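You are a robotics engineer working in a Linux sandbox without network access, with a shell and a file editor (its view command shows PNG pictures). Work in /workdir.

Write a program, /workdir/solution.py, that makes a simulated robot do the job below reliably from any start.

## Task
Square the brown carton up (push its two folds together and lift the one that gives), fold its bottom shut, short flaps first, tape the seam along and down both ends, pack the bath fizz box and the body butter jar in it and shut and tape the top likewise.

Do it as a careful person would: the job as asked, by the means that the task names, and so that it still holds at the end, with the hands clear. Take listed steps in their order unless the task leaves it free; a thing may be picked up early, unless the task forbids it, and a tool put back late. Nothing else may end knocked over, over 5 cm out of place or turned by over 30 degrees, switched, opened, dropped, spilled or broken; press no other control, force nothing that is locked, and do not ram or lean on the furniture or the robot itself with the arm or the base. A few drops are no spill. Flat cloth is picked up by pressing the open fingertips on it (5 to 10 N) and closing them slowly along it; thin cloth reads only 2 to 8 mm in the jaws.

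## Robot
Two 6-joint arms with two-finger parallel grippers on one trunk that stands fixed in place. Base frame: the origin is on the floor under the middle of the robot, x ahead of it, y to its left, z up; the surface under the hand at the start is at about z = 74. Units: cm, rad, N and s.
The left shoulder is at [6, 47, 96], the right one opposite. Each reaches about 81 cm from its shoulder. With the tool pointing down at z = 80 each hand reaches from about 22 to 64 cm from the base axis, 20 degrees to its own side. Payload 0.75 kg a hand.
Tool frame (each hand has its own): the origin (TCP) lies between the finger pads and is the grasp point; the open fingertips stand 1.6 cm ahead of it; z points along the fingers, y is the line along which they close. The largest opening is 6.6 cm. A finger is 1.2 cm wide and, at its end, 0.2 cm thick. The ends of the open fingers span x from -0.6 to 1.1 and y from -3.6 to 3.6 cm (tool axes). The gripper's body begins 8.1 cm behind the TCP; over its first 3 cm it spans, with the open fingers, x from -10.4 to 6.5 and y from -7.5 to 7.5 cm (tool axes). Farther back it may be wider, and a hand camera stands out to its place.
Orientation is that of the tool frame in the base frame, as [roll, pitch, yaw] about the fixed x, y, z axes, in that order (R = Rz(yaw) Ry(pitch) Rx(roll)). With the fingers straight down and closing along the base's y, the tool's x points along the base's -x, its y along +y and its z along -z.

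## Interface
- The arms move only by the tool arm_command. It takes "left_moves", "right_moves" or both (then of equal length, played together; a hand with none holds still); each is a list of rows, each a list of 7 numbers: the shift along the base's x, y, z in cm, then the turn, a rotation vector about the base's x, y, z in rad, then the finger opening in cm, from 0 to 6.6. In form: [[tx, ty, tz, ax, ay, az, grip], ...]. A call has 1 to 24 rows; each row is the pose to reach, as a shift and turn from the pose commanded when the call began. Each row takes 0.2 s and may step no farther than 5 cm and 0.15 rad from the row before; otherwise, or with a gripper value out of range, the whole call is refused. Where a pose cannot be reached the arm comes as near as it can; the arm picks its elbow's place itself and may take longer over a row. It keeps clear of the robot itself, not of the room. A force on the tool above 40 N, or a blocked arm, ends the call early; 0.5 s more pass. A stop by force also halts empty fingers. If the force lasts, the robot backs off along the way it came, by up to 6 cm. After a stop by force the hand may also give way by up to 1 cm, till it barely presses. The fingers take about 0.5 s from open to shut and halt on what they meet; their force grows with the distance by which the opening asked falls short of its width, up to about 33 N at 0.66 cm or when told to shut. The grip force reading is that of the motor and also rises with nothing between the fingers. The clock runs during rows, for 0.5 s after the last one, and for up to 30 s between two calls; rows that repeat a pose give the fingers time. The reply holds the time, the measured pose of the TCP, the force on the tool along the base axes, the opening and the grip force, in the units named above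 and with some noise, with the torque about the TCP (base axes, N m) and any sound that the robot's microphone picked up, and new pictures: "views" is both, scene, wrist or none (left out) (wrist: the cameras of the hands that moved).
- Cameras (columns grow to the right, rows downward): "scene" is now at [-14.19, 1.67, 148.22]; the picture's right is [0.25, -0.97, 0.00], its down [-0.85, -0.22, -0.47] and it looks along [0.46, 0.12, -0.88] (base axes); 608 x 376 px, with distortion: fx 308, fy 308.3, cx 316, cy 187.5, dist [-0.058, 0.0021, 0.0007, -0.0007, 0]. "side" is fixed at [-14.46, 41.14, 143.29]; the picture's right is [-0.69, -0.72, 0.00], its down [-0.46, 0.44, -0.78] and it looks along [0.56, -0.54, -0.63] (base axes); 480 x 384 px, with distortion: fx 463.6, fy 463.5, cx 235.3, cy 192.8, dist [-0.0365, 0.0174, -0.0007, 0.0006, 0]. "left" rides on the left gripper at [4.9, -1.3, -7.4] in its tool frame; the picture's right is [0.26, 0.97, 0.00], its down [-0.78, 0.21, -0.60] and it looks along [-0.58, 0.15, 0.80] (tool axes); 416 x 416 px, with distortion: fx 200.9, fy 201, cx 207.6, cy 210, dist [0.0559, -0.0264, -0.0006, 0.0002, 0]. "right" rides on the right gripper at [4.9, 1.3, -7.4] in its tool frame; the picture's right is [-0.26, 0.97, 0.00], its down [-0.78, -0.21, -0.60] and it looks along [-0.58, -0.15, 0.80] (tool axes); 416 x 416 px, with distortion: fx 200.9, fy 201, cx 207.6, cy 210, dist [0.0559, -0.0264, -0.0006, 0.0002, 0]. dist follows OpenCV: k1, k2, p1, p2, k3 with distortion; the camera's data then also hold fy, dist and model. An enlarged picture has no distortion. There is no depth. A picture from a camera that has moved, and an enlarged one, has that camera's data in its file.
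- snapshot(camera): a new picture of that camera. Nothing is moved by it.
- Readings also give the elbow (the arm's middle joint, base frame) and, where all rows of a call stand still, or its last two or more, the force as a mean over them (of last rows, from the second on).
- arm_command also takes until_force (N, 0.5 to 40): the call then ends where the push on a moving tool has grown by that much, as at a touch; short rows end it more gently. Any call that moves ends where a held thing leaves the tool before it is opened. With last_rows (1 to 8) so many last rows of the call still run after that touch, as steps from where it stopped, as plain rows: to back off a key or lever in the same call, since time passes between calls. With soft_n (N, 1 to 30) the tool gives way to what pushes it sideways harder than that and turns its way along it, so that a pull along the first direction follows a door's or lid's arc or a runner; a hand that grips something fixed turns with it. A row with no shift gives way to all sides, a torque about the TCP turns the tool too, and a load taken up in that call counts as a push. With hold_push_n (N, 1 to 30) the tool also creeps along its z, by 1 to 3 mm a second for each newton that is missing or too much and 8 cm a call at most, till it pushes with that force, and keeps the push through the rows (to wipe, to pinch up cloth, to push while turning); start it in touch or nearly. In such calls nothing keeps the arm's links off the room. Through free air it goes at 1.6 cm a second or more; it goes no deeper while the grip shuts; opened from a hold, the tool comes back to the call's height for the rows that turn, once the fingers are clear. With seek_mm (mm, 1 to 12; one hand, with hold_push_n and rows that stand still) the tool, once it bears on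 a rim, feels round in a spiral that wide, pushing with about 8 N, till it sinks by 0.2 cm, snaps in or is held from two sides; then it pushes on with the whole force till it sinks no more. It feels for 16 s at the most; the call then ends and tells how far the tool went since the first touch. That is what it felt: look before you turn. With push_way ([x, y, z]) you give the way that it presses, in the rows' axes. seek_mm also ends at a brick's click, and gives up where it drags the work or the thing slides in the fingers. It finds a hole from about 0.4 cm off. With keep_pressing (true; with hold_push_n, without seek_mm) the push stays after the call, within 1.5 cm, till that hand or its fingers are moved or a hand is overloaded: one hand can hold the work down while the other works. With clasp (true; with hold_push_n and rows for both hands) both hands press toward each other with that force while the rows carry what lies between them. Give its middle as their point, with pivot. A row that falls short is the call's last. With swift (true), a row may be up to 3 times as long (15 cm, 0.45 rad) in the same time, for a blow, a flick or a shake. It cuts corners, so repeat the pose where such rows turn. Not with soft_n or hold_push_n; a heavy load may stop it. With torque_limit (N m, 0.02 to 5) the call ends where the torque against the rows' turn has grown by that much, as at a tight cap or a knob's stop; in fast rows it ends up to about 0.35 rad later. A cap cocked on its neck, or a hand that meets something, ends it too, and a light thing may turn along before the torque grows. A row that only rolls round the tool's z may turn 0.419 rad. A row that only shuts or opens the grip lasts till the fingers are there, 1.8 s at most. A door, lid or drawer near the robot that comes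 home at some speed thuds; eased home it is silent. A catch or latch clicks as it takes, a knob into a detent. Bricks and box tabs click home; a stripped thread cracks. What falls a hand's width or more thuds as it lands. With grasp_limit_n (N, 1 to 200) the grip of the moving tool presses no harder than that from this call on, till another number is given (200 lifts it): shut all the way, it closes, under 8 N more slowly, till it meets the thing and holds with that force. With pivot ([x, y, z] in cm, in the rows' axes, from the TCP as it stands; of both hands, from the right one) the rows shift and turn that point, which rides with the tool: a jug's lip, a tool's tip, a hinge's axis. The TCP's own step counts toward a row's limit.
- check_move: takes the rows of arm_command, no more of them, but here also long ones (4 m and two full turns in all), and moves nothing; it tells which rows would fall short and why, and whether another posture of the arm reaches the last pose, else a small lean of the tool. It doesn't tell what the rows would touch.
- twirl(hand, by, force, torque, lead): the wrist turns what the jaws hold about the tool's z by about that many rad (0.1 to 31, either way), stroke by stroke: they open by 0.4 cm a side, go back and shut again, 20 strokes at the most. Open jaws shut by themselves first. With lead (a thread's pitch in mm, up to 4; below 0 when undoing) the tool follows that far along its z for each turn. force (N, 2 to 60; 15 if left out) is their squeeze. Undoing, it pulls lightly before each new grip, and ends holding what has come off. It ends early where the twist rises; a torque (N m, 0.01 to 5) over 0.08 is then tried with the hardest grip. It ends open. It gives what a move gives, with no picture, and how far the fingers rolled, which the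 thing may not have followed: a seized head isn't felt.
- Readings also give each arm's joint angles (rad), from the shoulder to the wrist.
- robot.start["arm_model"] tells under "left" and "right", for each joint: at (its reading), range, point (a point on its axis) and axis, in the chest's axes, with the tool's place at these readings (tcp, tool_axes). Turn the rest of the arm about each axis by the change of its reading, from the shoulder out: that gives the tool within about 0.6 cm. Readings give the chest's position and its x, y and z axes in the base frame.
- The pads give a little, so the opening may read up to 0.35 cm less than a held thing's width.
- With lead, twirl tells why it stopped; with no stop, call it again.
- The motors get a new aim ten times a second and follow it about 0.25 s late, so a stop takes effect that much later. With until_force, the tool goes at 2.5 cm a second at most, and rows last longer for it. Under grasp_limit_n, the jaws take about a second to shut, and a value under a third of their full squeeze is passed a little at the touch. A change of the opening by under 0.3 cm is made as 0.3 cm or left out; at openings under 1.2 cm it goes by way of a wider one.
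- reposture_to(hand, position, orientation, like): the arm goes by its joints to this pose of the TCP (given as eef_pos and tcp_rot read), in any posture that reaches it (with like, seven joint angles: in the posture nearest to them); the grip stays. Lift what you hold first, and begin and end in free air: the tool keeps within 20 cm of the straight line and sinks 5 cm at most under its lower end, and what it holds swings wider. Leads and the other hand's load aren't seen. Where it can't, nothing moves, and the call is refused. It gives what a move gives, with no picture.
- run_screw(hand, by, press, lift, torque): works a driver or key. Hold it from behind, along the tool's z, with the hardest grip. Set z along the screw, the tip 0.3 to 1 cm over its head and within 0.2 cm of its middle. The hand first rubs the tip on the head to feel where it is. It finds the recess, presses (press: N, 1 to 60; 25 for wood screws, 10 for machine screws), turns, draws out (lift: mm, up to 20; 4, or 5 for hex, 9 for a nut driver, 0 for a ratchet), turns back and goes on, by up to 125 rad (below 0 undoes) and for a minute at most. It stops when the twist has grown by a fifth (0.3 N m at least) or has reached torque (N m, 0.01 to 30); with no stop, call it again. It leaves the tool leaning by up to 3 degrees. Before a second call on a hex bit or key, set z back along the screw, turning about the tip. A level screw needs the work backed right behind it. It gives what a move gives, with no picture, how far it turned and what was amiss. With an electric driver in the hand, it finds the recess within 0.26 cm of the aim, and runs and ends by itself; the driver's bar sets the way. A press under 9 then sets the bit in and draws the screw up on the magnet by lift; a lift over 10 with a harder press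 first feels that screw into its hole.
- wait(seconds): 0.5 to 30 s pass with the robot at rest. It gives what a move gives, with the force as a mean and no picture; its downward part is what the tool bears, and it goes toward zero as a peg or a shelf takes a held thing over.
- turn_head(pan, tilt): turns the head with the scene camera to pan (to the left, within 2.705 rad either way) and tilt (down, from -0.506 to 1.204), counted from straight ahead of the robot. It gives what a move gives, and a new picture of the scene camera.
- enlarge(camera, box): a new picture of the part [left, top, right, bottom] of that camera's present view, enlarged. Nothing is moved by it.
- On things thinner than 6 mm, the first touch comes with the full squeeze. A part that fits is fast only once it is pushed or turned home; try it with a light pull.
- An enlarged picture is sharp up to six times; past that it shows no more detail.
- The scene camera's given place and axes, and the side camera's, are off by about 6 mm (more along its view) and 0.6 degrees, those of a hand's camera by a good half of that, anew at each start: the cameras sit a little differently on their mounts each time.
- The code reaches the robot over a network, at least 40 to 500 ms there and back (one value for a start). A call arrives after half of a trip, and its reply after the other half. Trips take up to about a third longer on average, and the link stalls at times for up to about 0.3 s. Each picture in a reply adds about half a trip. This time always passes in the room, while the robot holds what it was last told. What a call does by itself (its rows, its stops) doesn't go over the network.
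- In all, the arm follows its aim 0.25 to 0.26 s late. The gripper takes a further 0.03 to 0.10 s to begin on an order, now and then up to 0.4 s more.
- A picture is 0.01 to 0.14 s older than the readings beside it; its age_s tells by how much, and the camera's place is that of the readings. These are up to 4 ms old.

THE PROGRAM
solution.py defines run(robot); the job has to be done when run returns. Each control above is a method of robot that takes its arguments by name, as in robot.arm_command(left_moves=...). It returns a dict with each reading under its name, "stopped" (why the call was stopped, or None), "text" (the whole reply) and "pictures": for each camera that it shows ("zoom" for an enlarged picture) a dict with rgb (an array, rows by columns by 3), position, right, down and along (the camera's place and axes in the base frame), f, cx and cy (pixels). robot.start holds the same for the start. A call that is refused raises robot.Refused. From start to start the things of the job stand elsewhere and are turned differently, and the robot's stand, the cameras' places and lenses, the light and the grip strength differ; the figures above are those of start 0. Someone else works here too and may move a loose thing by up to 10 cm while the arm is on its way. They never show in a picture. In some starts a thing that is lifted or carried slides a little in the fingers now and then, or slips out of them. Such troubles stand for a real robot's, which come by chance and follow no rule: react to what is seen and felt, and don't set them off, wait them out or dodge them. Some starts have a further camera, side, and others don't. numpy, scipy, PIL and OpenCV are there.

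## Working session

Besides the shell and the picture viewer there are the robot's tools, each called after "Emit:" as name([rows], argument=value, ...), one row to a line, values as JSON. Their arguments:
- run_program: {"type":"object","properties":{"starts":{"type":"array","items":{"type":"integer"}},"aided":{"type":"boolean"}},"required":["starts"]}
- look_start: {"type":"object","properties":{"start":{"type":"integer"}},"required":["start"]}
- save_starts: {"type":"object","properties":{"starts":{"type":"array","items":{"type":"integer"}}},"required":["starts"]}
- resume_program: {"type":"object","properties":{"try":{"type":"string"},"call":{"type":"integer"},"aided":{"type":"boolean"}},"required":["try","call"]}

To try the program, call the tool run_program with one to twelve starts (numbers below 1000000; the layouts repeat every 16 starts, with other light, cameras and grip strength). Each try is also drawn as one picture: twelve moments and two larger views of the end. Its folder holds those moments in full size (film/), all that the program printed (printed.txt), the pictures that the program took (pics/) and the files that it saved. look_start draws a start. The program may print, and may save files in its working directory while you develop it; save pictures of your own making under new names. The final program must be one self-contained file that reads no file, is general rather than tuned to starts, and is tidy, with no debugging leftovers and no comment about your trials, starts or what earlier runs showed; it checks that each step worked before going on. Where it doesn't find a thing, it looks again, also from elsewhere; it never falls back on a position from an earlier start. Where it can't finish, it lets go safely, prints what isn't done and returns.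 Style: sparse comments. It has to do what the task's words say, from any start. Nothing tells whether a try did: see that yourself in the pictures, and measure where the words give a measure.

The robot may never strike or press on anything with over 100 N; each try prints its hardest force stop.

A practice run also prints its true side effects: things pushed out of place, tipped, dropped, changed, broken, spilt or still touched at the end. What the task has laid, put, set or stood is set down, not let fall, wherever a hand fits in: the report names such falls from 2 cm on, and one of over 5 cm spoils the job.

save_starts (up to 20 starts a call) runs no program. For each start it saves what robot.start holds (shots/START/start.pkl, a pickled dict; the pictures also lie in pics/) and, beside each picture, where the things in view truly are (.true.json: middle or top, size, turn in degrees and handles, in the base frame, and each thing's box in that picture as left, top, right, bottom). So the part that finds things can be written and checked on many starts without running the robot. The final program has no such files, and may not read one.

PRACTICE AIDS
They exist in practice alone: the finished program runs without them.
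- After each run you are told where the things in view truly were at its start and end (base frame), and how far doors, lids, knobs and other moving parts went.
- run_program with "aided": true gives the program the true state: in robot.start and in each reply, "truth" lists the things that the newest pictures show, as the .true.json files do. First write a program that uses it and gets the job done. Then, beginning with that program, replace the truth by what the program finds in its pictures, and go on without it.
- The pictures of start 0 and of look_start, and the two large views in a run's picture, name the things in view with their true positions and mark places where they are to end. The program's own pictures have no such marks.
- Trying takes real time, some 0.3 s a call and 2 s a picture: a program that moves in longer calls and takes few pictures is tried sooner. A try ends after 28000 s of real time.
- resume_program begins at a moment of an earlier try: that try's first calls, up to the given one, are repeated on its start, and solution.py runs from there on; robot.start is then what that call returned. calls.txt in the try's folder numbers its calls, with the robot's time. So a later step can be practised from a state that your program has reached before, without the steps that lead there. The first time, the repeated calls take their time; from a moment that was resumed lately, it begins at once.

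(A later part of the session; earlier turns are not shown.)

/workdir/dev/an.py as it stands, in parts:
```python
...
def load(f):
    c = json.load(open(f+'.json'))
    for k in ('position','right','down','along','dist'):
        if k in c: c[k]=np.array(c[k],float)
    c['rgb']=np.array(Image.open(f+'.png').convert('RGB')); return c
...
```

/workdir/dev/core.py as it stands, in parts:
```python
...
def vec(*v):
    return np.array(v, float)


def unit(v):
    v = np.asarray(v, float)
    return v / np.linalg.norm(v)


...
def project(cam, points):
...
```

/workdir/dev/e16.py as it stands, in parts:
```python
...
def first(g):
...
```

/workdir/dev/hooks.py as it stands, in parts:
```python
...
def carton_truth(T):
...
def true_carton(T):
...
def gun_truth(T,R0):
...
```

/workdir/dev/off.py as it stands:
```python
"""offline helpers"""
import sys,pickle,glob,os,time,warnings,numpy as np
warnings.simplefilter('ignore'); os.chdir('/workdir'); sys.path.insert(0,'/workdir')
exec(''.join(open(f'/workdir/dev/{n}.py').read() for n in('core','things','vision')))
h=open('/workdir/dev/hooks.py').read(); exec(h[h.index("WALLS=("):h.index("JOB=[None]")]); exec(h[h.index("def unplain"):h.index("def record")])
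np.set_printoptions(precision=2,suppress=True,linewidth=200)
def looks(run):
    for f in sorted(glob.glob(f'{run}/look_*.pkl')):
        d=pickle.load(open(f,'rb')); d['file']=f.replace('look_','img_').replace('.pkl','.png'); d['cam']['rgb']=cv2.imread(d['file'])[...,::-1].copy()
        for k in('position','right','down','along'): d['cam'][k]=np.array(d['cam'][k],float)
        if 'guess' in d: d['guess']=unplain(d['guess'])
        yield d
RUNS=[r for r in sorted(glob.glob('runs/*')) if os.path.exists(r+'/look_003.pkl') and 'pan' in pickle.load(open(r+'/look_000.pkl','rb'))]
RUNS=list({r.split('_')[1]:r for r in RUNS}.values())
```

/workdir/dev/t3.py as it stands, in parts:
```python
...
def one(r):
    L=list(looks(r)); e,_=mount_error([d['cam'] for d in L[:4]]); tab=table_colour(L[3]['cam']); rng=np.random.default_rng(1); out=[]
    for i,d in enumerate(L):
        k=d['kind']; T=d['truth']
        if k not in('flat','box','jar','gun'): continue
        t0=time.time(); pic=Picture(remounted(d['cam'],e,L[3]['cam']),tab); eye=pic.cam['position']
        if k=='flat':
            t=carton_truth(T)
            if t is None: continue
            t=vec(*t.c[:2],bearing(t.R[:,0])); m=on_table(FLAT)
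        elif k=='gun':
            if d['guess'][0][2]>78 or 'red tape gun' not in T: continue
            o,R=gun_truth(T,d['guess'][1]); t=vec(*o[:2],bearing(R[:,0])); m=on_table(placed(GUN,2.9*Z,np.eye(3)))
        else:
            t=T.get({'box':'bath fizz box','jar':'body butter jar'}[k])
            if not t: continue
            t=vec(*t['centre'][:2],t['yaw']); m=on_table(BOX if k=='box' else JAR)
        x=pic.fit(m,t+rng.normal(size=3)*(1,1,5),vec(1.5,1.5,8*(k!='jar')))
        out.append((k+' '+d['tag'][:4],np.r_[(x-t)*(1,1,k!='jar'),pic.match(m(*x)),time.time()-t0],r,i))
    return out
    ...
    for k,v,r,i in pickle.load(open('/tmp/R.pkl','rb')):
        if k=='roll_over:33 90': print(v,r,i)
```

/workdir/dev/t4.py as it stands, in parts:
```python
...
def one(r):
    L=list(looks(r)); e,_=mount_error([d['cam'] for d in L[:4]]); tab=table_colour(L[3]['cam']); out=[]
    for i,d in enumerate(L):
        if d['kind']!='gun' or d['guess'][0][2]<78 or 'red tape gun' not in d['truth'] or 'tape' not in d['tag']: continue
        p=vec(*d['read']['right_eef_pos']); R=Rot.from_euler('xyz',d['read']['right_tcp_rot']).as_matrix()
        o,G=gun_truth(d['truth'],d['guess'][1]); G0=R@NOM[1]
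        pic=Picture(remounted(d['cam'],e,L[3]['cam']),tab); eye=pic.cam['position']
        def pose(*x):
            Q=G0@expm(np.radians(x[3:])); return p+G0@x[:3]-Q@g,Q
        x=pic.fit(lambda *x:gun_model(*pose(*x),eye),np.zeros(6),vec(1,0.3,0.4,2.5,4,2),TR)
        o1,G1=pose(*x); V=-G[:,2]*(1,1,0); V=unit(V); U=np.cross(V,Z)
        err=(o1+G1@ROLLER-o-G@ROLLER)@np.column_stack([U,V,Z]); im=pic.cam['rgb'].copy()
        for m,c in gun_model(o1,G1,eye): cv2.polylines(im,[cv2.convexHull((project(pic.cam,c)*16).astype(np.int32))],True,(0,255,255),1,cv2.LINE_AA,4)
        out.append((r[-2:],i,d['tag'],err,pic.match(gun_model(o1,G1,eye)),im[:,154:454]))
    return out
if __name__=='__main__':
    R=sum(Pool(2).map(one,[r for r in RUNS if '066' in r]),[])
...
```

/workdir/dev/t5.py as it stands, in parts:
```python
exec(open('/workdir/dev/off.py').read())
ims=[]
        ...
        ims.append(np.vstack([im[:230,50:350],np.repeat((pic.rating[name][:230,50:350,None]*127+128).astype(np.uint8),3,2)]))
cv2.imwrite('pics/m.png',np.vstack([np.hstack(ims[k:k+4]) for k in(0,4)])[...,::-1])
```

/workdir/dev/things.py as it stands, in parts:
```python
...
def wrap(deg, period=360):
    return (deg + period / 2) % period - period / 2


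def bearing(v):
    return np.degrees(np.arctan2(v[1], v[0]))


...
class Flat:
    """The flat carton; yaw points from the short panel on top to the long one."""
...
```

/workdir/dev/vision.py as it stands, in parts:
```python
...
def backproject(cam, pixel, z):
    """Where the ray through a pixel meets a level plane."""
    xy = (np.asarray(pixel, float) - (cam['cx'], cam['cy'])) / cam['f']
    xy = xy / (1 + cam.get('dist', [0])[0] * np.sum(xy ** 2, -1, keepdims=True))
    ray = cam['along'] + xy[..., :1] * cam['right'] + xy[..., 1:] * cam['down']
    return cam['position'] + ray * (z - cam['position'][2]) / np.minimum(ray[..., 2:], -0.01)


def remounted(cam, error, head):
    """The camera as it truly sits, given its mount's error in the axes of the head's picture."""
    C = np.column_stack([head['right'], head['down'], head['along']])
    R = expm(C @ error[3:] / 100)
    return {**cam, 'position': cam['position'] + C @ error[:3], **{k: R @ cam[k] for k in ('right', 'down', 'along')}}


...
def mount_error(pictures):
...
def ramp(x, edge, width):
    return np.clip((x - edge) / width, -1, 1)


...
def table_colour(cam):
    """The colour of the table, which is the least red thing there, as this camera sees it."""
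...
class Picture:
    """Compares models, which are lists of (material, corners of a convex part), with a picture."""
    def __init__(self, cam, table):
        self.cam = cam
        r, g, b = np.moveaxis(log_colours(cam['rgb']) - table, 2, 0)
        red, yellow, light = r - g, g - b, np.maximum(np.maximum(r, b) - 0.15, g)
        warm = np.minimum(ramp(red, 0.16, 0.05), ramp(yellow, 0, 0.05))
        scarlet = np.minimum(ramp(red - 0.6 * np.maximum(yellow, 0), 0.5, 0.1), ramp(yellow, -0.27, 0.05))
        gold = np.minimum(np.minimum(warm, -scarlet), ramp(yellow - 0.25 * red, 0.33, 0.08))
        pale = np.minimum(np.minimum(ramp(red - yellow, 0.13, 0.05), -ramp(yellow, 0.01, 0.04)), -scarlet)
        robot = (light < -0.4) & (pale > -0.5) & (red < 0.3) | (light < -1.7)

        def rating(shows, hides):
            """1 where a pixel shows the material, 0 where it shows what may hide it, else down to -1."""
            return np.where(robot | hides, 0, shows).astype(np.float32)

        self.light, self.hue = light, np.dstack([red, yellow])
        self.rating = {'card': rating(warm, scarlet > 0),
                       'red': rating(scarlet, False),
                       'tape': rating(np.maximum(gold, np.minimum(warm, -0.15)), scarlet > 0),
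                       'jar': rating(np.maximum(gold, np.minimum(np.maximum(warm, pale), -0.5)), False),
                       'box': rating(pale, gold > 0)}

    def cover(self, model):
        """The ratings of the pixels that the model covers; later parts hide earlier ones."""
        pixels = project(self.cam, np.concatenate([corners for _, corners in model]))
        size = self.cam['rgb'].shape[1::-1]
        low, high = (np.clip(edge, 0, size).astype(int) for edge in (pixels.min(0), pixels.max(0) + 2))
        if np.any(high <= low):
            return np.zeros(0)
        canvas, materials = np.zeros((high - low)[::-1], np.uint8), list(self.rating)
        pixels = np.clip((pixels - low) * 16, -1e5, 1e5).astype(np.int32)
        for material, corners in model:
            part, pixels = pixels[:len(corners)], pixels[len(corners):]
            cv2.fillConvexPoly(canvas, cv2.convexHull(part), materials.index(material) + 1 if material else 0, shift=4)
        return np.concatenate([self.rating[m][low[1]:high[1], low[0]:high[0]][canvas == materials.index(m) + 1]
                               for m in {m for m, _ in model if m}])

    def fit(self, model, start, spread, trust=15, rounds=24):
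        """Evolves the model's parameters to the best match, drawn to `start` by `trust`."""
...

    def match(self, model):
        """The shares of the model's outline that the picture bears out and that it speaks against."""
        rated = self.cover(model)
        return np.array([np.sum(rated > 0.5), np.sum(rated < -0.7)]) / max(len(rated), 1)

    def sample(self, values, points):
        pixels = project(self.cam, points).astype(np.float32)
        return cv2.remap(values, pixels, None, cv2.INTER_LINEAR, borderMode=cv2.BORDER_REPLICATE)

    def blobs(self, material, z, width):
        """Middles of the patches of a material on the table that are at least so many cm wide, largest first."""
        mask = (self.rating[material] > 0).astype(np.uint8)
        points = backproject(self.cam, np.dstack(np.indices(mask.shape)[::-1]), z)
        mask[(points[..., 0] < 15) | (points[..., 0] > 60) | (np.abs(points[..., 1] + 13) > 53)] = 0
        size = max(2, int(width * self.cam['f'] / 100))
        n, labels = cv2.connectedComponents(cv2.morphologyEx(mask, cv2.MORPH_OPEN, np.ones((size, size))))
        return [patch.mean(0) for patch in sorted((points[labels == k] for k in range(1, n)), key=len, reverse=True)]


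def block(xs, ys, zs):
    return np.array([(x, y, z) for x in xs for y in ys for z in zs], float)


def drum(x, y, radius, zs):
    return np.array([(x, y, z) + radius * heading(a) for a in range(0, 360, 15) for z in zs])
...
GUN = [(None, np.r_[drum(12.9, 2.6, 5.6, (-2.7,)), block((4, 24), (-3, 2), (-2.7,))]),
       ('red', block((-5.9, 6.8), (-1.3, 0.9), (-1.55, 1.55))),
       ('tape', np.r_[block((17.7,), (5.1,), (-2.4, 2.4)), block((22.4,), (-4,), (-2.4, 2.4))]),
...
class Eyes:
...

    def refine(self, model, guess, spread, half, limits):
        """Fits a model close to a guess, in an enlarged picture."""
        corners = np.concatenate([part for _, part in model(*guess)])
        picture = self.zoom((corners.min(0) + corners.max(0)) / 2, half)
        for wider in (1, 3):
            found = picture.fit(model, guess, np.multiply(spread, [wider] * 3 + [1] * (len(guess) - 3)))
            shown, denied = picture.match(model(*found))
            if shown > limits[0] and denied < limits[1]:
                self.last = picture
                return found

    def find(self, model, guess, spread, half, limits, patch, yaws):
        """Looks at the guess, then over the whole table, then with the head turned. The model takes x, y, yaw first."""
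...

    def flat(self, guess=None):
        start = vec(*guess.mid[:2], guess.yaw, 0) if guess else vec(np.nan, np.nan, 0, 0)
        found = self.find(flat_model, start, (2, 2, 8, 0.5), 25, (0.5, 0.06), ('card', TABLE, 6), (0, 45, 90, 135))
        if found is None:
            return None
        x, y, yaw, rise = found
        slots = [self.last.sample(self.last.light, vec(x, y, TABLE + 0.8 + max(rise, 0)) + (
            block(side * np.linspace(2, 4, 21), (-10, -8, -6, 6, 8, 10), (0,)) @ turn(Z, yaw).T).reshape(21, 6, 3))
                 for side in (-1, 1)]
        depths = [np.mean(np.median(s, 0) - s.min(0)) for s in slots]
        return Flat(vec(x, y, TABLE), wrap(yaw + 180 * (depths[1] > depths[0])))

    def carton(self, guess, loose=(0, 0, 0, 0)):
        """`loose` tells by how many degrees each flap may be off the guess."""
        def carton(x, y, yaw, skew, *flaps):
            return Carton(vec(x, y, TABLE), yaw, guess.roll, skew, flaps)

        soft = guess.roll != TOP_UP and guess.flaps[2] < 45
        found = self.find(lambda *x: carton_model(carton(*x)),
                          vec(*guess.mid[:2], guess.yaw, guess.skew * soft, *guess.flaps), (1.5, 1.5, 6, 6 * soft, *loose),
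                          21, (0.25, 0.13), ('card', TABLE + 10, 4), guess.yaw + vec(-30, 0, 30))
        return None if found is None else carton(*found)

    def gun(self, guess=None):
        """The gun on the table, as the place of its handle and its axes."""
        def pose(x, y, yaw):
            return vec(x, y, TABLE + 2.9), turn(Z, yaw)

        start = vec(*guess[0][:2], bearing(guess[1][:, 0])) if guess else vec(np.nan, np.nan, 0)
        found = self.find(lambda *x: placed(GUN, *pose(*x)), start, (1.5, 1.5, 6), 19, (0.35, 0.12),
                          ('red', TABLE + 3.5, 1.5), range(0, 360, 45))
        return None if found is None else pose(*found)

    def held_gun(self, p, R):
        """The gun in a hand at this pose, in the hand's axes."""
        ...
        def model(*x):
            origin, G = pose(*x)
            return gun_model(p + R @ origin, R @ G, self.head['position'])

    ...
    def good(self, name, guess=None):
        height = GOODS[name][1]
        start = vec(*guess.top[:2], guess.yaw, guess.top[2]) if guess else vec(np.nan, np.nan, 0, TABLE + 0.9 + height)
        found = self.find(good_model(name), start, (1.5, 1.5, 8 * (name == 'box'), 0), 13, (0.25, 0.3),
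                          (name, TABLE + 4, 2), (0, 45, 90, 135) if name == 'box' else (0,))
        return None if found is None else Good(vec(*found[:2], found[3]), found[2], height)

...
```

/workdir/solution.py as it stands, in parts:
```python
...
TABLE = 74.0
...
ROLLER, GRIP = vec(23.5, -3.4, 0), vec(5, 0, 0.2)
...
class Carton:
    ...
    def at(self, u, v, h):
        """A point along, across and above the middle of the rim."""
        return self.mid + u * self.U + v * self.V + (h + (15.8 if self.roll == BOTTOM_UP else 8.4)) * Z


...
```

```bash
cd /workdir && cat > dev/t1.py <<'E'
exec(open('/workdir/dev/off.py').read())
ims=[]
for r in RUNS:
    if '066' not in r: continue
    L=list(looks(r)); K=[d for d in L if d['tag']=='pack:17']
    if len(K)<2: continue
    d=K[1]; e,_=mount_error([d['cam'] for d in L[:4]]); pic=Picture(remounted(d['cam'],e,L[3]['cam']),table_colour(L[3]['cam']))
    ims.append(np.vstack([d['cam']['rgb'][20:300,130:480]]+[np.repeat((pic.rating[n][20:300,130:480,None]*127+128).astype(np.uint8),3,2) for n in('jar','box')]))
    c=true_carton(d['truth'])
    for n in('bath fizz box','body butter jar'):
        t=d['truth'].get(n); print(r,n,t and ((vec(*t['centre'])-c.at(0,0,0))@np.column_stack([c.U,c.V,Z]),t['yaw']-c.yaw,t['tilt']))
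cv2.imwrite('pics/m.png',np.hstack(ims)[...,::-1])
E
python3 dev/t1.py
```

```text
runs/066_start16 bath fizz box (array([-3.09, -2.01, -5.2 ]), np.float64(0.36975877925695855), 0)
runs/066_start16 body butter jar (array([ 6.65,  1.66, -5.  ]), np.float64(-110.63024122074305), 0)
runs/066_start25 bath fizz box (array([-3.27, -2.61, -5.2 ]), np.float64(-3.0381040310767986), 0)
runs/066_start25 body butter jar (array([ 5.01,  1.61, -5.  ]), np.float64(-115.0381040310768), 0)
runs/066_start26 bath fizz box (array([-3.32, -1.7 , -5.2 ]), np.float64(181.85727455536787), 0)
runs/066_start26 body butter jar (array([ 6.35,  1.74, -5.  ]), np.float64(32.857274555367866), 0)
```

View /workdir/pics/m.png

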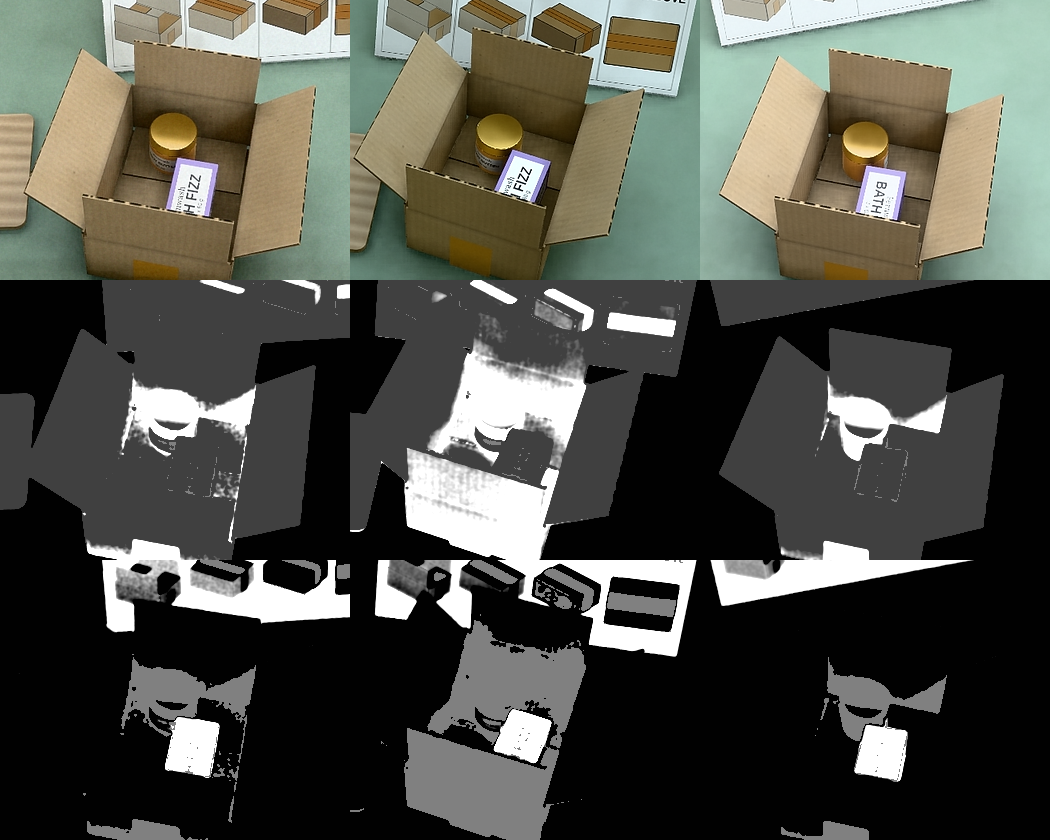

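```bash
cd /workdir && python3 - <<'E'
s=open('dev/vision.py').read()
s=s.replace("ramp(yellow - 0.25 * red, 0.33, 0.08))","ramp(yellow - 0.25 * red + 0.3 * np.minimum(light, 0), 0.35, 0.08))")
s=s.replace("def cover(self, model):","def cover(self, model, grown=1.0):").replace("""        size = self.cam['rgb'].shape[1::-1]
        low""","""        pixels += (grown - 1) * (pixels - pixels.mean(0))
        size = self.cam['rgb'].shape[1::-1]
        low""")
old=s[s.index("    def match(self"):s.index("    def sample(")]
s=s.replace(old,'''    def match(self, model):
        """The shares of the model's outline that the picture bears out and denies, and of its fringe that looks alike."""
        inner, outer = self.cover(model), self.cover(model, 1.25)
        shown = np.sum(inner > 0.5)
        return vec(shown, np.sum(inner < -0.7), (np.sum(outer > 0.5) - shown) / 0.56) / max(len(inner), 1)

''')
s=s.replace("""            shown, denied = picture.match(model(*found))
            if shown > limits[0] and denied < limits[1]:""","""            shown, denied, fringe = picture.match(model(*found))
            if shown > limits[0] and denied < limits[1] and fringe < 0.3:""")
s=s.replace("            shown, denied = picture.match","            shown, denied, _ = picture.match").replace("        shown, denied = picture.match","        shown, denied, _ = picture.match")
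s+='''
    def packed(self, name, c):
        """Whether the thing's top shows inside the open carton."""
        picture = self.zoom(c.at(0, 0, 0), 21)
        points = np.array([[c.at(u, v, -2.6) for u in np.arange(-3, 10, 0.5)] for v in np.arange(-6.5, 7, 0.5)])
        shown = (picture.sample(picture.rating[name], points) > 0.5) & (picture.sample(picture.light, points) > -0.2)
        return shown.sum() / 4 > 4

    def taped(self, c):
        """Whether a strip shows on both sides of the seam and down the near end."""
        picture = self.zoom(c.at(0, 0, -3), 21)
        places = [(u, 0.8) for u in range(-9, 10, 2)] + [(-10.9, -1), (-10.9, -2)]
        hues = picture.sample(picture.hue, [[c.at(u, v, h) for v in (-0.6, 0.6, -6, -5, 5, 6)] for u, h in places])
        contrast = np.linalg.norm(hues[:, :2] - np.median(hues[:, 2:], 1, keepdims=True), axis=2)
        return np.sum(contrast < 0.045) < 3 and contrast[-2:].min() > 0.1
'''
open('dev/vision.py','w').write(s)
E
cat > dev/t6.py <<'E'
exec(open('/workdir/dev/off.py').read())
import collections
from multiprocessing import Pool
class FakeEyes(Eyes):
    def zoom(s,point,half): return s.picture(s.z if s.z is not None else s.head)
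    def turn_head(s,pan=0.0,tilt=0.85): s.turns+=1; return s.head
_m=Picture.match; M=[]
def match(s,m): r=_m(s,m); M.append(r); return r
Picture.match=match
def one(r):
    L=list(looks(r)); E=FakeEyes(None); E.error,_=mount_error([d['cam'] for d in L[:4]]); E.table={'scene':table_colour(L[3]['cam'])}; rng=np.random.default_rng(1); out=[]; E.head=L[3]['cam']; seen=set()
    for i,d in enumerate(L):
        k=d['kind']; T=d['truth']; t0=time.time(); E.turns=0; M.clear()
        if k=='scene' and i>2: E.head=d['cam']
        E.z=d['cam']; first=k not in seen; seen.add(k); n=rng.normal(size=3)
        if k=='flat':
            t=carton_truth(T)
            if t is None: continue
            f=E.flat(None if first else Flat(t.c+n,bearing(t.R[:,0])+5*n[2])); err=f and np.r_[(f.mid-t.c)[:2],wrap(f.yaw-bearing(t.R[:,0]))]
        elif k=='gun' and 'red tape gun' in T:
            o,R=gun_truth(T,d['guess'][1])
            if o[2]<78: f=E.gun(None); err=f and np.r_[(f[0]-o)[:2],wrap(bearing(f[1][:,0])-bearing(R[:,0]))]
            elif 'tape' in d['tag']:
                p=vec(*d['read']['right_eef_pos']); Q=Rot.from_euler('xyz',d['read']['right_tcp_rot']).as_matrix(); f=E.held_gun(p,Q); k+=d['tag']
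                V=unit(-R[:,2]*(1,1,0)); err=f and (p+Q@(f[0]+f[1]@ROLLER)-o-R@ROLLER)@np.column_stack([np.cross(V,Z),V,Z])
            else: continue
        elif k in('box','jar'):
            t=T.get({'box':'bath fizz box','jar':'body butter jar'}[k])
            if not t or d['tag']=='pick:12': continue
            f=E.good(k); err=f and np.r_[f.top[:2]-t['centre'][:2],wrap(f.yaw-t['yaw'],180)*(k=='box')]
        elif k=='carton':
            t=true_carton(T); g=d['guess']
            if t is None or t.roll!=g.roll or abs(t.skew)>40: continue
            g=replace(g,mid=g.mid+n*(1,1,0),yaw=g.yaw+3*n[2],flaps=tuple(np.nan_to_num(g.flaps)))
            f=E.carton(g,(6,6,0,0) if 'roll' not in d['tag'] and g.roll else (0,0,0,0)); err=f and np.r_[(f.mid-t.mid)[:2],f.yaw-t.yaw,abs(f.skew)-abs(t.skew)]; k+=f" {d['tag'][:4]} {g.roll}"
            if d['tag'] in('tape:64','roll_over:3') and g.flaps[0]>80: print('taped',E.taped(f),end=' ')
            if d['tag'][:4] in('pack',): print(d['tag'],int(E.packed('box',f)),int(E.packed('jar',f)),end=' ')
        else: continue
        if f is None: print('NONE',r,i,k,d['tag'],M[:2]); continue
        out.append((k,np.r_[err,np.zeros(4-len(err)),M[-1],time.time()-t0],r,i))
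    return out
if __name__=='__main__':
    R=sum(Pool(2).map(one,RUNS),[]); G=collections.defaultdict(list); print()
    for k,v,r,i in R: G[k].append(v)
    for k,v in G.items(): v=np.array(v); print(f'{k:16s} {len(v):2d}',v.mean(0)[:4],v.std(0)[:4],'match',v[:,4].min().round(2),v[:,5:].max(0))
    for k,v,r,i in R:
        if np.abs(v[:2]).max()>0.6 or abs(v[2])>2: print(k,v[:4],r[5:],i)
E
OMP_NUM_THREADS=1 python3 dev/t6.py
```

```text
NONE runs/053_start8 5 jar survey:6 [array([0., 0., 0.]), array([0., 0., 0.])]
NONE runs/066_start19 5 jar survey:6 [array([0., 0., 0.]), array([0., 0., 0.])]
taped True taped True pack:3 0 0 pack:17 1 0 NONE runs/066_start25 45 jar pick:4 [array([0., 0., 0.]), array([0., 0., 0.])]
pack:3 1 0 pack:17 1 1 taped True NONE runs/050_start0 5 jar survey:6 [array([0., 0., 0.]), array([0., 0., 0.])]
NONE runs/046_start1 5 jar survey:6 [array([0., 0., 0.]), array([0., 0., 0.])]
NONE runs/066_start16 5 jar survey:6 [array([0., 0., 0.]), array([0., 0., 0.])]
taped True taped True pack:3 0 0 pack:17 1 0 NONE runs/066_start16 46 jar pick:4 [array([0., 0., 0.]), array([0., 0., 0.])]
pack:3 1 0 pack:17 1 1 taped True NONE runs/066_start17 5 jar survey:6 [array([0., 0., 0.]), array([0., 0., 0.])]
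taped True taped True taped True taped True pack:3 0 0 pack:17 1 0 pack:3 1 0 pack:17 1 0 taped True taped True pack:3 0 0 pack:17 0 0 NONE runs/066_start28 42 jar pick:4 [array([0., 0., 0.]), array([0., 0., 0.])]
pack:3 0 0 
box              18 [-0.11 -0.11 -0.01  0.  ] [0.08 0.1  0.29 0.  ] match 0.71 [0.11 0.04 0.91]
gun              19 [-0.05  0.3  -1.02  0.  ] [0.09 0.06 0.17 0.  ] match 0.65 [ 0.05 -0.04  1.56]
flat             58 [-0.03 -0.1   0.56  0.  ] [0.2  0.13 0.47 0.  ] match 0.86 [0.02 0.11 0.82]
carton squa 0    12 [ 0.08  0.05 -0.02 -0.28] [0.11 0.13 0.32 0.51] match 0.94 [0.02 0.17 0.5 ]
carton roll 0    16 [ 0.21 -0.05 -3.43  1.74] [ 0.44  0.25 12.7   7.97] match 0.79 [0.1  0.17 0.5 ]
carton roll 90   41 [ 0.31 -0.15  0.15 -0.09] [0.32 0.54 2.58 1.98] match 0.87 [0.11 0.22 0.53]
jar               9 [-0.1  -0.15  0.    0.  ] [0.21 0.15 0.   0.  ] match 0.51 [0.   0.   0.54]
carton spla 90   12 [ 0.04 -0.09 -0.04  0.16] [0.09 0.09 0.36 0.57] match 0.92 [0.02 0.14 0.73]
carton fold 90   24 [ 0.05 -0.    0.19 -1.2 ] [0.11 0.12 0.35 0.84] match 0.47 [0.02 0.13 0.74]
carton tape 90   11 [ 0.05 -0.01 -0.02 -1.15] [0.16 0.13 0.34 0.57] match 0.47 [0.02 0.06 0.51]
guntape:43        9 [ 0.13  0.04 -0.12  0.  ] [0.07 0.23 0.09 0.  ] match 0.59 [ 0.04 -0.04  0.38]
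guntape:45        9 [-0.16 -0.17 -0.21  0.  ] [0.36 0.15 0.16 0.  ] match 0.51 [ 0.02 -0.03  0.29]
guntape:57        7 [ 0.3  -0.1   0.24  0.  ] [0.17 0.3  0.49 0.  ] match 0.64 [0.03 0.03 0.4 ]
guntape:63        7 [ 0.16 -0.22 -0.07  0.  ] [0.09 0.16 0.07 0.  ] match 0.57 [ 0.02 -0.03  0.45]
carton roll 270   4 [ 0.16 -0.14  0.21 -0.92] [0.07 0.12 0.41 0.57] match 0.97 [0.02 0.2  0.35]
carton spla 270   8 [ 0.1  -0.12 -0.1  -0.92] [0.15 0.11 0.21 0.57] match 0.97 [0.02 0.2  0.56]
carton pack 270  15 [ 0.01 -0.2  -3.96 -0.89] [ 0.14  0.23 13.78  0.57] match 0.92 [0.07 0.25 0.67]
carton fold 270  12 [ 0.02 -0.11 -0.15 -0.73] [0.07 0.15 0.19 0.53] match 0.49 [0.06 0.25 0.54]
carton tape 270   5 [ 0.1  -0.11  0.01 -0.84] [0.13 0.13 0.31 0.53] match 0.49 [0.02 0.01 0.42]
carton roll 0 [  1.88  -0.9  -52.62  32.58] 046_start13 15
carton roll 90 [ 0.65  0.26  4.36 -2.8 ] 053_start14 12
carton roll 90 [ 0.68  0.36  3.9  -0.22] 053_start14 13
flat [ 0.2  -0.35  2.01  0.  ] 053_start7 9
carton roll 90 [ 0.29 -1.72 -0.1  -4.26] 053_start7 14
carton roll 90 [ 0.43 -1.63 -0.18 -0.76] 053_start7 15
carton roll 90 [ 0.49 -1.67 -0.47 -0.24] 053_start7 16
carton roll 90 [ 0.85  0.48 -4.09 -7.57] 053_start8 18
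carton roll 90 [ 0.65  0.52 -1.7   1.57] 053_start8 19
carton roll 90 [0.49 0.03 6.49 0.31] 053_start8 20
carton roll 90 [0.46 0.03 6.54 0.29] 053_start8 21
guntape:45 [-0.71 -0.06 -0.24  0.  ] 066_start16 32
flat [-1.01  0.02 -0.09  0.  ] 066_start17 11
guntape:57 [ 0.44 -0.66 -0.13  0.  ] 066_start17 32
carton roll 90 [  0.81  -1.68 -11.3    6.59] 066_start19 14
carton roll 90 [ 1.06 -0.03 -0.54 -0.79] 066_start25 16
carton roll 90 [ 1.01 -0.03 -0.59 -0.49] 066_start25 17
carton roll 90 [ 1.02  0.03 -0.86  0.05] 066_start25 18
flat [-0.71  0.11 -0.45  0.  ] 066_start26 11
carton roll 90 [0.68 0.27 0.31 0.19] 066_start28 14
carton roll 90 [0.69 0.34 0.33 0.03] 066_start28 15
carton pack 270 [ -0.45  -0.91 -55.5   -1.5 ] 066_start28 41
```

```bash
cd /workdir && python3 - <<'E'
s=open('dev/vision.py').read()
s=s.replace("block((-5.9, 6.8), (-1.3, 0.9), (-1.55, 1.55))","block((-5.9, 6.8), (-0.9, 1.3), (-1.55, 1.55))")
s=s.replace("np.minimum(np.maximum(warm, pale), -0.5)","np.minimum(np.maximum(warm, pale), -0.3)")
old=s[s.index("    def refine(self"):s.index("    def flat(self")]
s=s.replace(old,'''    def find(self, model, guess, spread, yaws, limits, patch):
        """Fits a model, whose parameters begin with x, y and yaw: at the guess, anywhere, and with the head turned."""
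        def best(picture, starts, scale, *options):
            fits = [picture.fit(model, start, np.multiply(spread, scale), *options) for start in starts]
            return sorted(fits, key=lambda found: -picture.cover(model(*found)).sum())

        def turned(start):
            return [vec(*start[:2], start[2] + yaw, *guess[3:]) for yaw in yaws]

        def refine(start):
            corners = np.concatenate([part for _, part in model(*start)])
            self.last = picture = self.zoom((corners.min(0) + corners.max(0)) / 2, 9 + np.ptp(corners, axis=0).max() / 2.5)
            found = picture.fit(model, start, spread)
            if np.linalg.norm(found[:2] - start[:2]) > 2.5 or abs(found[2] - start[2]) > 10 or not fits(found):
                found = best(picture, turned(found), 1.5, 4)[0]
            return found if fits(found) else None

        def fits(found):
            shown, denied, fringe = self.last.match(model(*found))
            return shown > limits[0] and denied < limits[1] and fringe < 0.35

        found = None if np.isnan(guess[0]) else refine(guess)
        for pan in (0.0, 0.35, -0.35):
            if found is None:
                whole = self.picture(self.turn_head(pan))
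                starts = [start for blob in whole.blobs(*patch)[:3] for start in turned(vec(*blob[:2], guess[2]))]
                for start in best(whole, starts, np.r_[2, 2, 2, np.zeros(len(guess) - 3)], 2, 9)[:2]:
                    found = refine(start) if found is None else found
                if pan:
                    self.turn_head()
        return found

''')
s=s.replace("self.find(flat_model, start, (2, 2, 8, 0.5), 25, (0.5, 0.06), ('card', TABLE, 6), (0, 45, 90, 135))","self.find(flat_model, start, (2, 2, 8, 0.1), (0, 45, 90, 135), (0.5, 0.06), ('card', TABLE, 6))")
s=s.replace("21, (0.25, 0.13), ('card', TABLE + 10, 4), guess.yaw + vec(-30, 0, 30))","(-60, -30, 0, 30, 60), (0.25, 0.13), ('card', TABLE + 10, 4))")
s=s.replace("""(1.5, 1.5, 6), 19, (0.35, 0.12),
                          ('red', TABLE + 3.5, 1.5), range(0, 360, 45))""","""(1.5, 1.5, 8), range(0, 360, 45), (0.35, 0.12),
                          ('red', TABLE + 3.5, 1.5))""")
s=s.replace("""(1.5, 1.5, 8 * (name == 'box'), 0), 13, (0.25, 0.3),
                          (name, TABLE + 4, 2), (0, 45, 90, 135) if name == 'box' else (0,))""","""(0.8, 0.8, 8 * (name == 'box'), 0),
                          (0, 45, 90, 135) if name == 'box' else (0,), (0.25, 0.2), (name, TABLE + 4, 2))""")
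s=s.replace("""        n, labels = cv2.connectedComponents(cv2.morphologyEx(mask, cv2.MORPH_OPEN, np.ones((size, size))))""","""        mask = cv2.morphologyEx(mask, cv2.MORPH_CLOSE, np.ones((size, size)))
        n, labels = cv2.connectedComponents(cv2.morphologyEx(mask, cv2.MORPH_OPEN, np.ones((size, size))))""")
s=s.replace("('card', TABLE, 6)","('card', TABLE, 4)")
s=s.replace("        return shown.sum() / 4 > 4\n","        return shown.sum() / 4\n")
open('dev/vision.py','w').write(s)
E
sed -i "s/if np.abs(v\[:2\]).max()>0.6 or abs(v\[2\])>2:/if (np.abs(v[:2]).max()>0.6 or abs(v[2])>2) and 'roll' not in k:/; s/if d\['tag'\] in('tape:64','roll_over:3') and g.flaps\[0\]>80: print('taped',E.taped(f),end=' ')/if d['tag'] in('tape:64','roll_over:3') and g.flaps[0]>80 and not E.taped(f): print('NOT TAPED')/; s/if k=='carton':/if k=='carton':/" dev/t6.py; OMP_NUM_THREADS=1 python3 dev/t6.py | grep -v -E '^carton (spla|fold|tape|squa)'
```

```text
NONE runs/053_start8 5 jar survey:6 [array([0., 0., 0.]), array([0., 0., 0.])]
NONE runs/066_start19 5 jar survey:6 [array([0., 0., 0.]), array([0., 0., 0.])]
pack:3 0 0 pack:17 31 0 NONE runs/066_start25 45 jar pick:4 [array([0., 0., 0.]), array([0., 0., 0.])]
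pack:3 29 0 pack:17 27 10 NONE runs/050_start0 5 jar survey:6 [array([0., 0., 0.]), array([0., 0., 0.])]
NONE runs/053_start6 9 flat arrange:7 [array([0., 0., 0.]), array([0., 0., 0.])]
NONE runs/066_start16 5 jar survey:6 [array([0., 0., 0.]), array([0., 0., 0.])]
pack:3 0 0 pack:17 27 0 NONE runs/066_start16 46 jar pick:4 [array([0., 0., 0.]), array([0., 0., 0.])]
pack:3 27 0 pack:17 25 4 NONE runs/066_start17 5 jar survey:6 [array([0., 0., 0.]), array([0., 0., 0.])]
pack:3 0 0 pack:17 27 0 pack:3 27 0 pack:17 26 3 pack:3 0 0 pack:17 0 0 NONE runs/066_start28 42 jar pick:4 [array([0., 0., 0.]), array([0., 0., 0.])]
pack:3 0 0 
box              18 [-0.11 -0.11 -0.01  0.  ] [0.08 0.1  0.29 0.  ] match 0.71 [0.11 0.04 0.66]
gun              19 [0.02 0.   0.06 0.  ] [0.09 0.05 0.16 0.  ] match 0.65 [ 0.05 -0.04  1.43]
flat             57 [ 0.01 -0.13  0.59  0.  ] [0.14 0.13 0.44 0.  ] match 0.86 [0.01 0.12 1.06]
carton roll 0    16 [ 0.54 -0.08 -5.79  3.84] [ 1.72  0.35 21.85 16.1 ] match 0.89 [0.07 0.17 2.53]
carton roll 90   41 [ 0.29 -0.12 -0.87  0.23] [0.32 0.59 7.51 1.81] match 0.87 [0.11 0.27 2.91]
jar              10 [-0.09 -0.12  0.    0.  ] [0.23 0.14 0.   0.  ] match 0.51 [0.   0.   0.56]
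guntape:43        9 [ 0.29  0.02 -0.28  0.  ] [0.07 0.23 0.1  0.  ] match 0.59 [ 0.04 -0.04  0.4 ]
guntape:45        9 [-0.1  -0.15 -0.45  0.  ] [0.39 0.15 0.17 0.  ] match 0.51 [ 0.02 -0.03  0.37]
guntape:57        7 [ 0.28 -0.07  0.29  0.  ] [0.18 0.3  0.41 0.  ] match 0.65 [0.03 0.03 0.37]
guntape:63        7 [ 0.29 -0.24 -0.24  0.  ] [0.11 0.17 0.08 0.  ] match 0.57 [ 0.02 -0.04  0.43]
carton roll 270   4 [ 0.16 -0.14  0.21 -0.92] [0.07 0.12 0.41 0.57] match 0.97 [0.02 0.2  0.35]
carton pack 270  15 [ 0.05 -0.15 -0.28 -0.89] [0.07 0.13 0.21 0.57] match 0.93 [0.06 0.25 2.72]
flat [ 0.2  -0.36  2.    0.  ] 053_start7 9
guntape:45 [-0.69 -0.06 -0.45  0.  ] 066_start16 32
guntape:57 [ 0.42 -0.67  0.19  0.  ] 066_start17 32
guntape:45 [ 0.66 -0.12 -0.23  0.  ] 066_start19 27
flat [-0.66 -0.31  0.58  0.  ] 066_start26 11
```

```bash
cd /workdir && python3 - <<'E'
s=open('dev/vision.py').read()
old=s[s.index("    def blobs(self"):s.index("def block(")]
s=s.replace(old,'''    def blobs(self, material, z, width):
        """Middles of the patches of a material on the table that are at least so many cm wide, largest first."""
        points = backproject(self.cam, np.dstack(np.indices(self.light.shape)[::-1]), z)
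        green = (np.abs(self.hue).max(2) < 0.05) & np.all(np.abs(points[..., :2] - (37, -12)) < (21, 58), 2)
        green = cv2.erode(green.astype(np.uint8), np.ones((5, 5)))
        if not green.any():
            return []
        table = cv2.fillConvexPoly(green, cv2.convexHull(cv2.findNonZero(green)), 1)
        kernel = np.ones((int(width * self.cam['f'] / 100),) * 2)
        mask = cv2.morphologyEx(table * (self.rating[material] > 0), cv2.MORPH_CLOSE, kernel)
        n, labels = cv2.connectedComponents(cv2.morphologyEx(mask, cv2.MORPH_OPEN, kernel))
        return [patch.mean(0) for patch in sorted((points[labels == k] for k in range(1, n)), key=len, reverse=True)]


''')
s=s.replace("""for blob in whole.blobs(*patch)[:3] for start in turned(vec(*blob[:2], guess[2]))]
                for start in best(whole, starts, np.r_[2, 2, 2, np.zeros(len(guess) - 3)], 2, 9)[:2]:
                    found = refine(start) if found is None else found
""","""for blob in whole.blobs(*patch)[:3] for start in turned(vec(*blob[:2], guess[2]))]
XX""")
old=s[s.index("                starts = [start for blob"):s.index("XX")+2]
s=s.replace(old,'''                for blob in whole.blobs(*patch)[:4]:
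                    if found is None:
                        rough = np.r_[2, 2, 2, np.zeros(len(guess) - 3)]
                        found = refine(best(whole, turned(vec(*blob[:2], guess[2])), rough, 2, 9)[0])
''')
s=s.replace("        return shown.sum() / 4\n","        return shown.sum() >= 6\n")
s=s.replace("(picture.sample(picture.rating[name], points) > 0.5) & (picture.sample(picture.light, points) > -0.2)","(picture.sample(picture.rating[name], points) > 0) & (picture.sample(picture.light, points) > -0.3)")
s=s.replace("block((-5.9, 6.8), (-0.9, 1.3), (-1.55, 1.55))","block((-5.9, 6.8), (-1, 1.2), (-1.55, 1.55))")
open('dev/vision.py','w').write(s)
E
sed -i 's/return shown.sum() >= 6/return shown.sum()/' dev/vision.py; OMP_NUM_THREADS=1 python3 dev/t6.py | grep -v -E '^carton (spla|fold|tape|squa|roll)';  sed -i 's/return shown.sum()$/return shown.sum() >= 8/' dev/vision.py
cat > dev/t7.py <<'E'
exec(open('/workdir/dev/off.py').read())
import json
from multiprocessing import Pool
class FakeEyes(Eyes):
    def zoom(s,point,half):
        c=s.head; return s.picture({**c,'rgb':cv2.resize(c['rgb'],None,fx=2,fy=2,interpolation=cv2.INTER_CUBIC),'f':2*c['f'],'fy':2*c['fy'],'cx':2*c['cx']+.5,'cy':2*c['cy']+.5})
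    def turn_head(s,pan=0.0,tilt=0.85): return s.head
def one(n):
    c=pickle.load(open(f'shots/{n}/start.pkl','rb'))['pictures']['scene']; c={k:np.array(v) if isinstance(v,list) else v for k,v in c.items()}; T={t['name']:t for t in json.load(open(f'shots/{n}/pics/000_scene.true.json'))['things']}
    E=FakeEyes(None); E.head=c; E.error=np.zeros(6); E.table={'scene':table_colour(c)}; o=f'{n:2d}'
    f=E.flat(); t=carton_truth(T); o+=f' flat {f and t and np.r_[(f.mid-t.c)[:2],wrap(f.yaw-bearing(t.R[:,0]))].round(1)}'
    for k,nm in(('box','bath fizz box'),('jar','body butter jar')):
        f=E.good(k); t=T.get(nm); o+=f" {k} {f and t and (f.top[:2]-t['centre'][:2]).round(1)}"+('' if t else ' (hidden)')
    return o
if __name__=='__main__': print('\n'.join(Pool(2).map(one,range(16))))
E
OMP_NUM_THREADS=1 python3 dev/t7.py
```

```text
NONE runs/066_start16 5 jar survey:6 [array([0., 0., 0.]), array([0., 0., 0.])]
pack:3 0 0 pack:17 116 0 NONE runs/066_start16 46 jar pick:4 [array([0., 0., 0.]), array([0., 0., 0.])]
pack:3 118 0 pack:17 109 35 NONE runs/066_start17 5 jar survey:6 [array([0., 0., 0.]), array([0., 0., 0.])]
pack:3 0 0 pack:17 116 0 pack:3 118 0 pack:17 109 37 pack:3 0 0 pack:17 0 0 NONE runs/066_start28 42 jar pick:4 [array([0., 0., 0.]), array([0., 0., 0.])]
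pack:3 0 0 NONE runs/053_start8 5 jar survey:6 [array([0., 0., 0.]), array([0., 0., 0.])]
NONE runs/066_start19 5 jar survey:6 [array([0., 0., 0.]), array([0., 0., 0.])]
pack:3 0 0 pack:17 129 0 NONE runs/066_start25 45 jar pick:4 [array([0., 0., 0.]), array([0., 0., 0.])]
pack:3 122 0 pack:17 110 59 
box              18 [-0.11 -0.11 -0.01  0.  ] [0.08 0.1  0.29 0.  ] match 0.71 [0.11 0.04 0.44]
jar              11 [-0.09 -0.12  0.    0.  ] [0.22 0.13 0.   0.  ] match 0.51 [0.   0.   0.39]
gun              19 [-0.    0.09 -0.21  0.  ] [0.08 0.05 0.15 0.  ] match 0.65 [ 0.05 -0.04  1.05]
flat             58 [ 0.01 -0.13  0.59  0.  ] [0.12 0.13 0.46 0.  ] match 0.86 [0.01 0.12 1.26]
guntape:43        9 [ 0.25  0.02 -0.24  0.  ] [0.07 0.23 0.09 0.  ] match 0.59 [ 0.04 -0.04  0.57]
guntape:45        9 [-0.12 -0.16 -0.4   0.  ] [0.37 0.16 0.16 0.  ] match 0.51 [ 0.02 -0.04  0.54]
guntape:57        7 [ 0.28 -0.08  0.3   0.  ] [0.21 0.3  0.46 0.  ] match 0.64 [0.03 0.03 0.67]
guntape:63        7 [ 0.25 -0.22 -0.2   0.  ] [0.11 0.16 0.06 0.  ] match 0.57 [ 0.02 -0.03  0.37]
carton pack 270  15 [ 0.05 -0.15 -0.28 -0.89] [0.07 0.13 0.21 0.57] match 0.93 [0.06 0.25 2.64]
flat [ 0.2  -0.35  2.03  0.  ] 053_start7 9
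guntape:45 [-0.67 -0.05 -0.4   0.  ] 066_start16 32
guntape:57 [ 0.3  -0.68 -0.01  0.  ] 066_start17 32
guntape:57 [ 0.65  0.12 -0.25  0.  ] 066_start25 32
flat [-0.66 -0.31  0.58  0.  ] 066_start26 11
 0 flat [ 0.9  0.  -0.3] box [1.4 0.4] jar [  5.8 -66.7]
 1 flat [0.  0.4 0.9] box [-0.3  0.5] jar None
 2 flat [1.  0.8 2.2] box [0.6 0.5] jar None
 3 flat [-0.1 -0.4  0.1] box [0.7 0.2] jar None
 4 flat [1.  0.6 2.4] box [0.2 1. ] jar None
 5 flat [ 0.9 -1.3  0.1] box [ 0.7 -0.7] jar None
 6 flat [ 0.9 -0.   0.3] box [1.1 0.4] jar [ 0.8 -0.1]
 7 flat [0.6 0.4 2.5] box [0.5 0.6] jar [2.1 1.2]
 8 flat [ 0.3  1.2 -0.7] box [0.1 0.8] jar None
 9 flat [-1.6  1.4  1.6] box [-1.9  1.1] jar [  3.4 -61.5]
10 flat [ 1.6 -0.6  1. ] box [2.4 0.5] jar [1.6 0.8]
11 flat [-1.2 -0.5  0.4] box [-0.9 -0.1] jar None
12 flat [-0.  -1.4  0.7] box [ 0.6 -0.5] jar [2.1 0.2]
13 flat [-0.6 -0.6  0.4] box [-0.7  0.2] jar [-1.3 -0.1]
14 flat [0.4 0.1 0.5] box [1. 0.] jar [ 0.3 -0.1]
15 flat [-0.7 -0.4  0.6] box [-0.6 -0.7] jar [  5.4 -74.4]
```

```bash
cd /workdir && cat > dev/t1.py <<'E'
exec(open('/workdir/dev/off.py').read())
ims=[]
for r in('runs/066_start16','runs/066_start17','runs/066_start19','runs/053_start8','runs/066_start28','runs/066_start26'):
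    L=list(looks(r)); d=L[3]; pic=Picture(d['cam'],table_colour(d['cam'])); u,v=project(d['cam'],d['truth']['body butter jar']['centre']).astype(int); s=np.s_[v-25:v+25,u-25:u+25]
    ims.append(np.vstack([d['cam']['rgb'][s],np.repeat((pic.rating['jar'][s][...,None]*127+128).astype(np.uint8),3,2),np.repeat(np.clip(pic.hue[s][...,1:]*255,0,255).astype(np.uint8),3,2)])); print(np.array(pic.blobs('jar',78,2)).round().tolist())
cv2.imwrite('pics/m.png',cv2.resize(np.hstack(ims)[...,::-1],None,fx=3,fy=3,interpolation=cv2.INTER_NEAREST))
E
python3 dev/t1.py
```

```text
[[40.0, -44.0, 78.0]]
[[40.0, -32.0, 78.0]]
[[39.0, -43.0, 78.0]]
[[39.0, -42.0, 78.0]]
[[40.0, -38.0, 78.0], [41.0, 26.0, 78.0]]
[[43.0, -38.0, 78.0], [50.0, 29.0, 78.0]]
```

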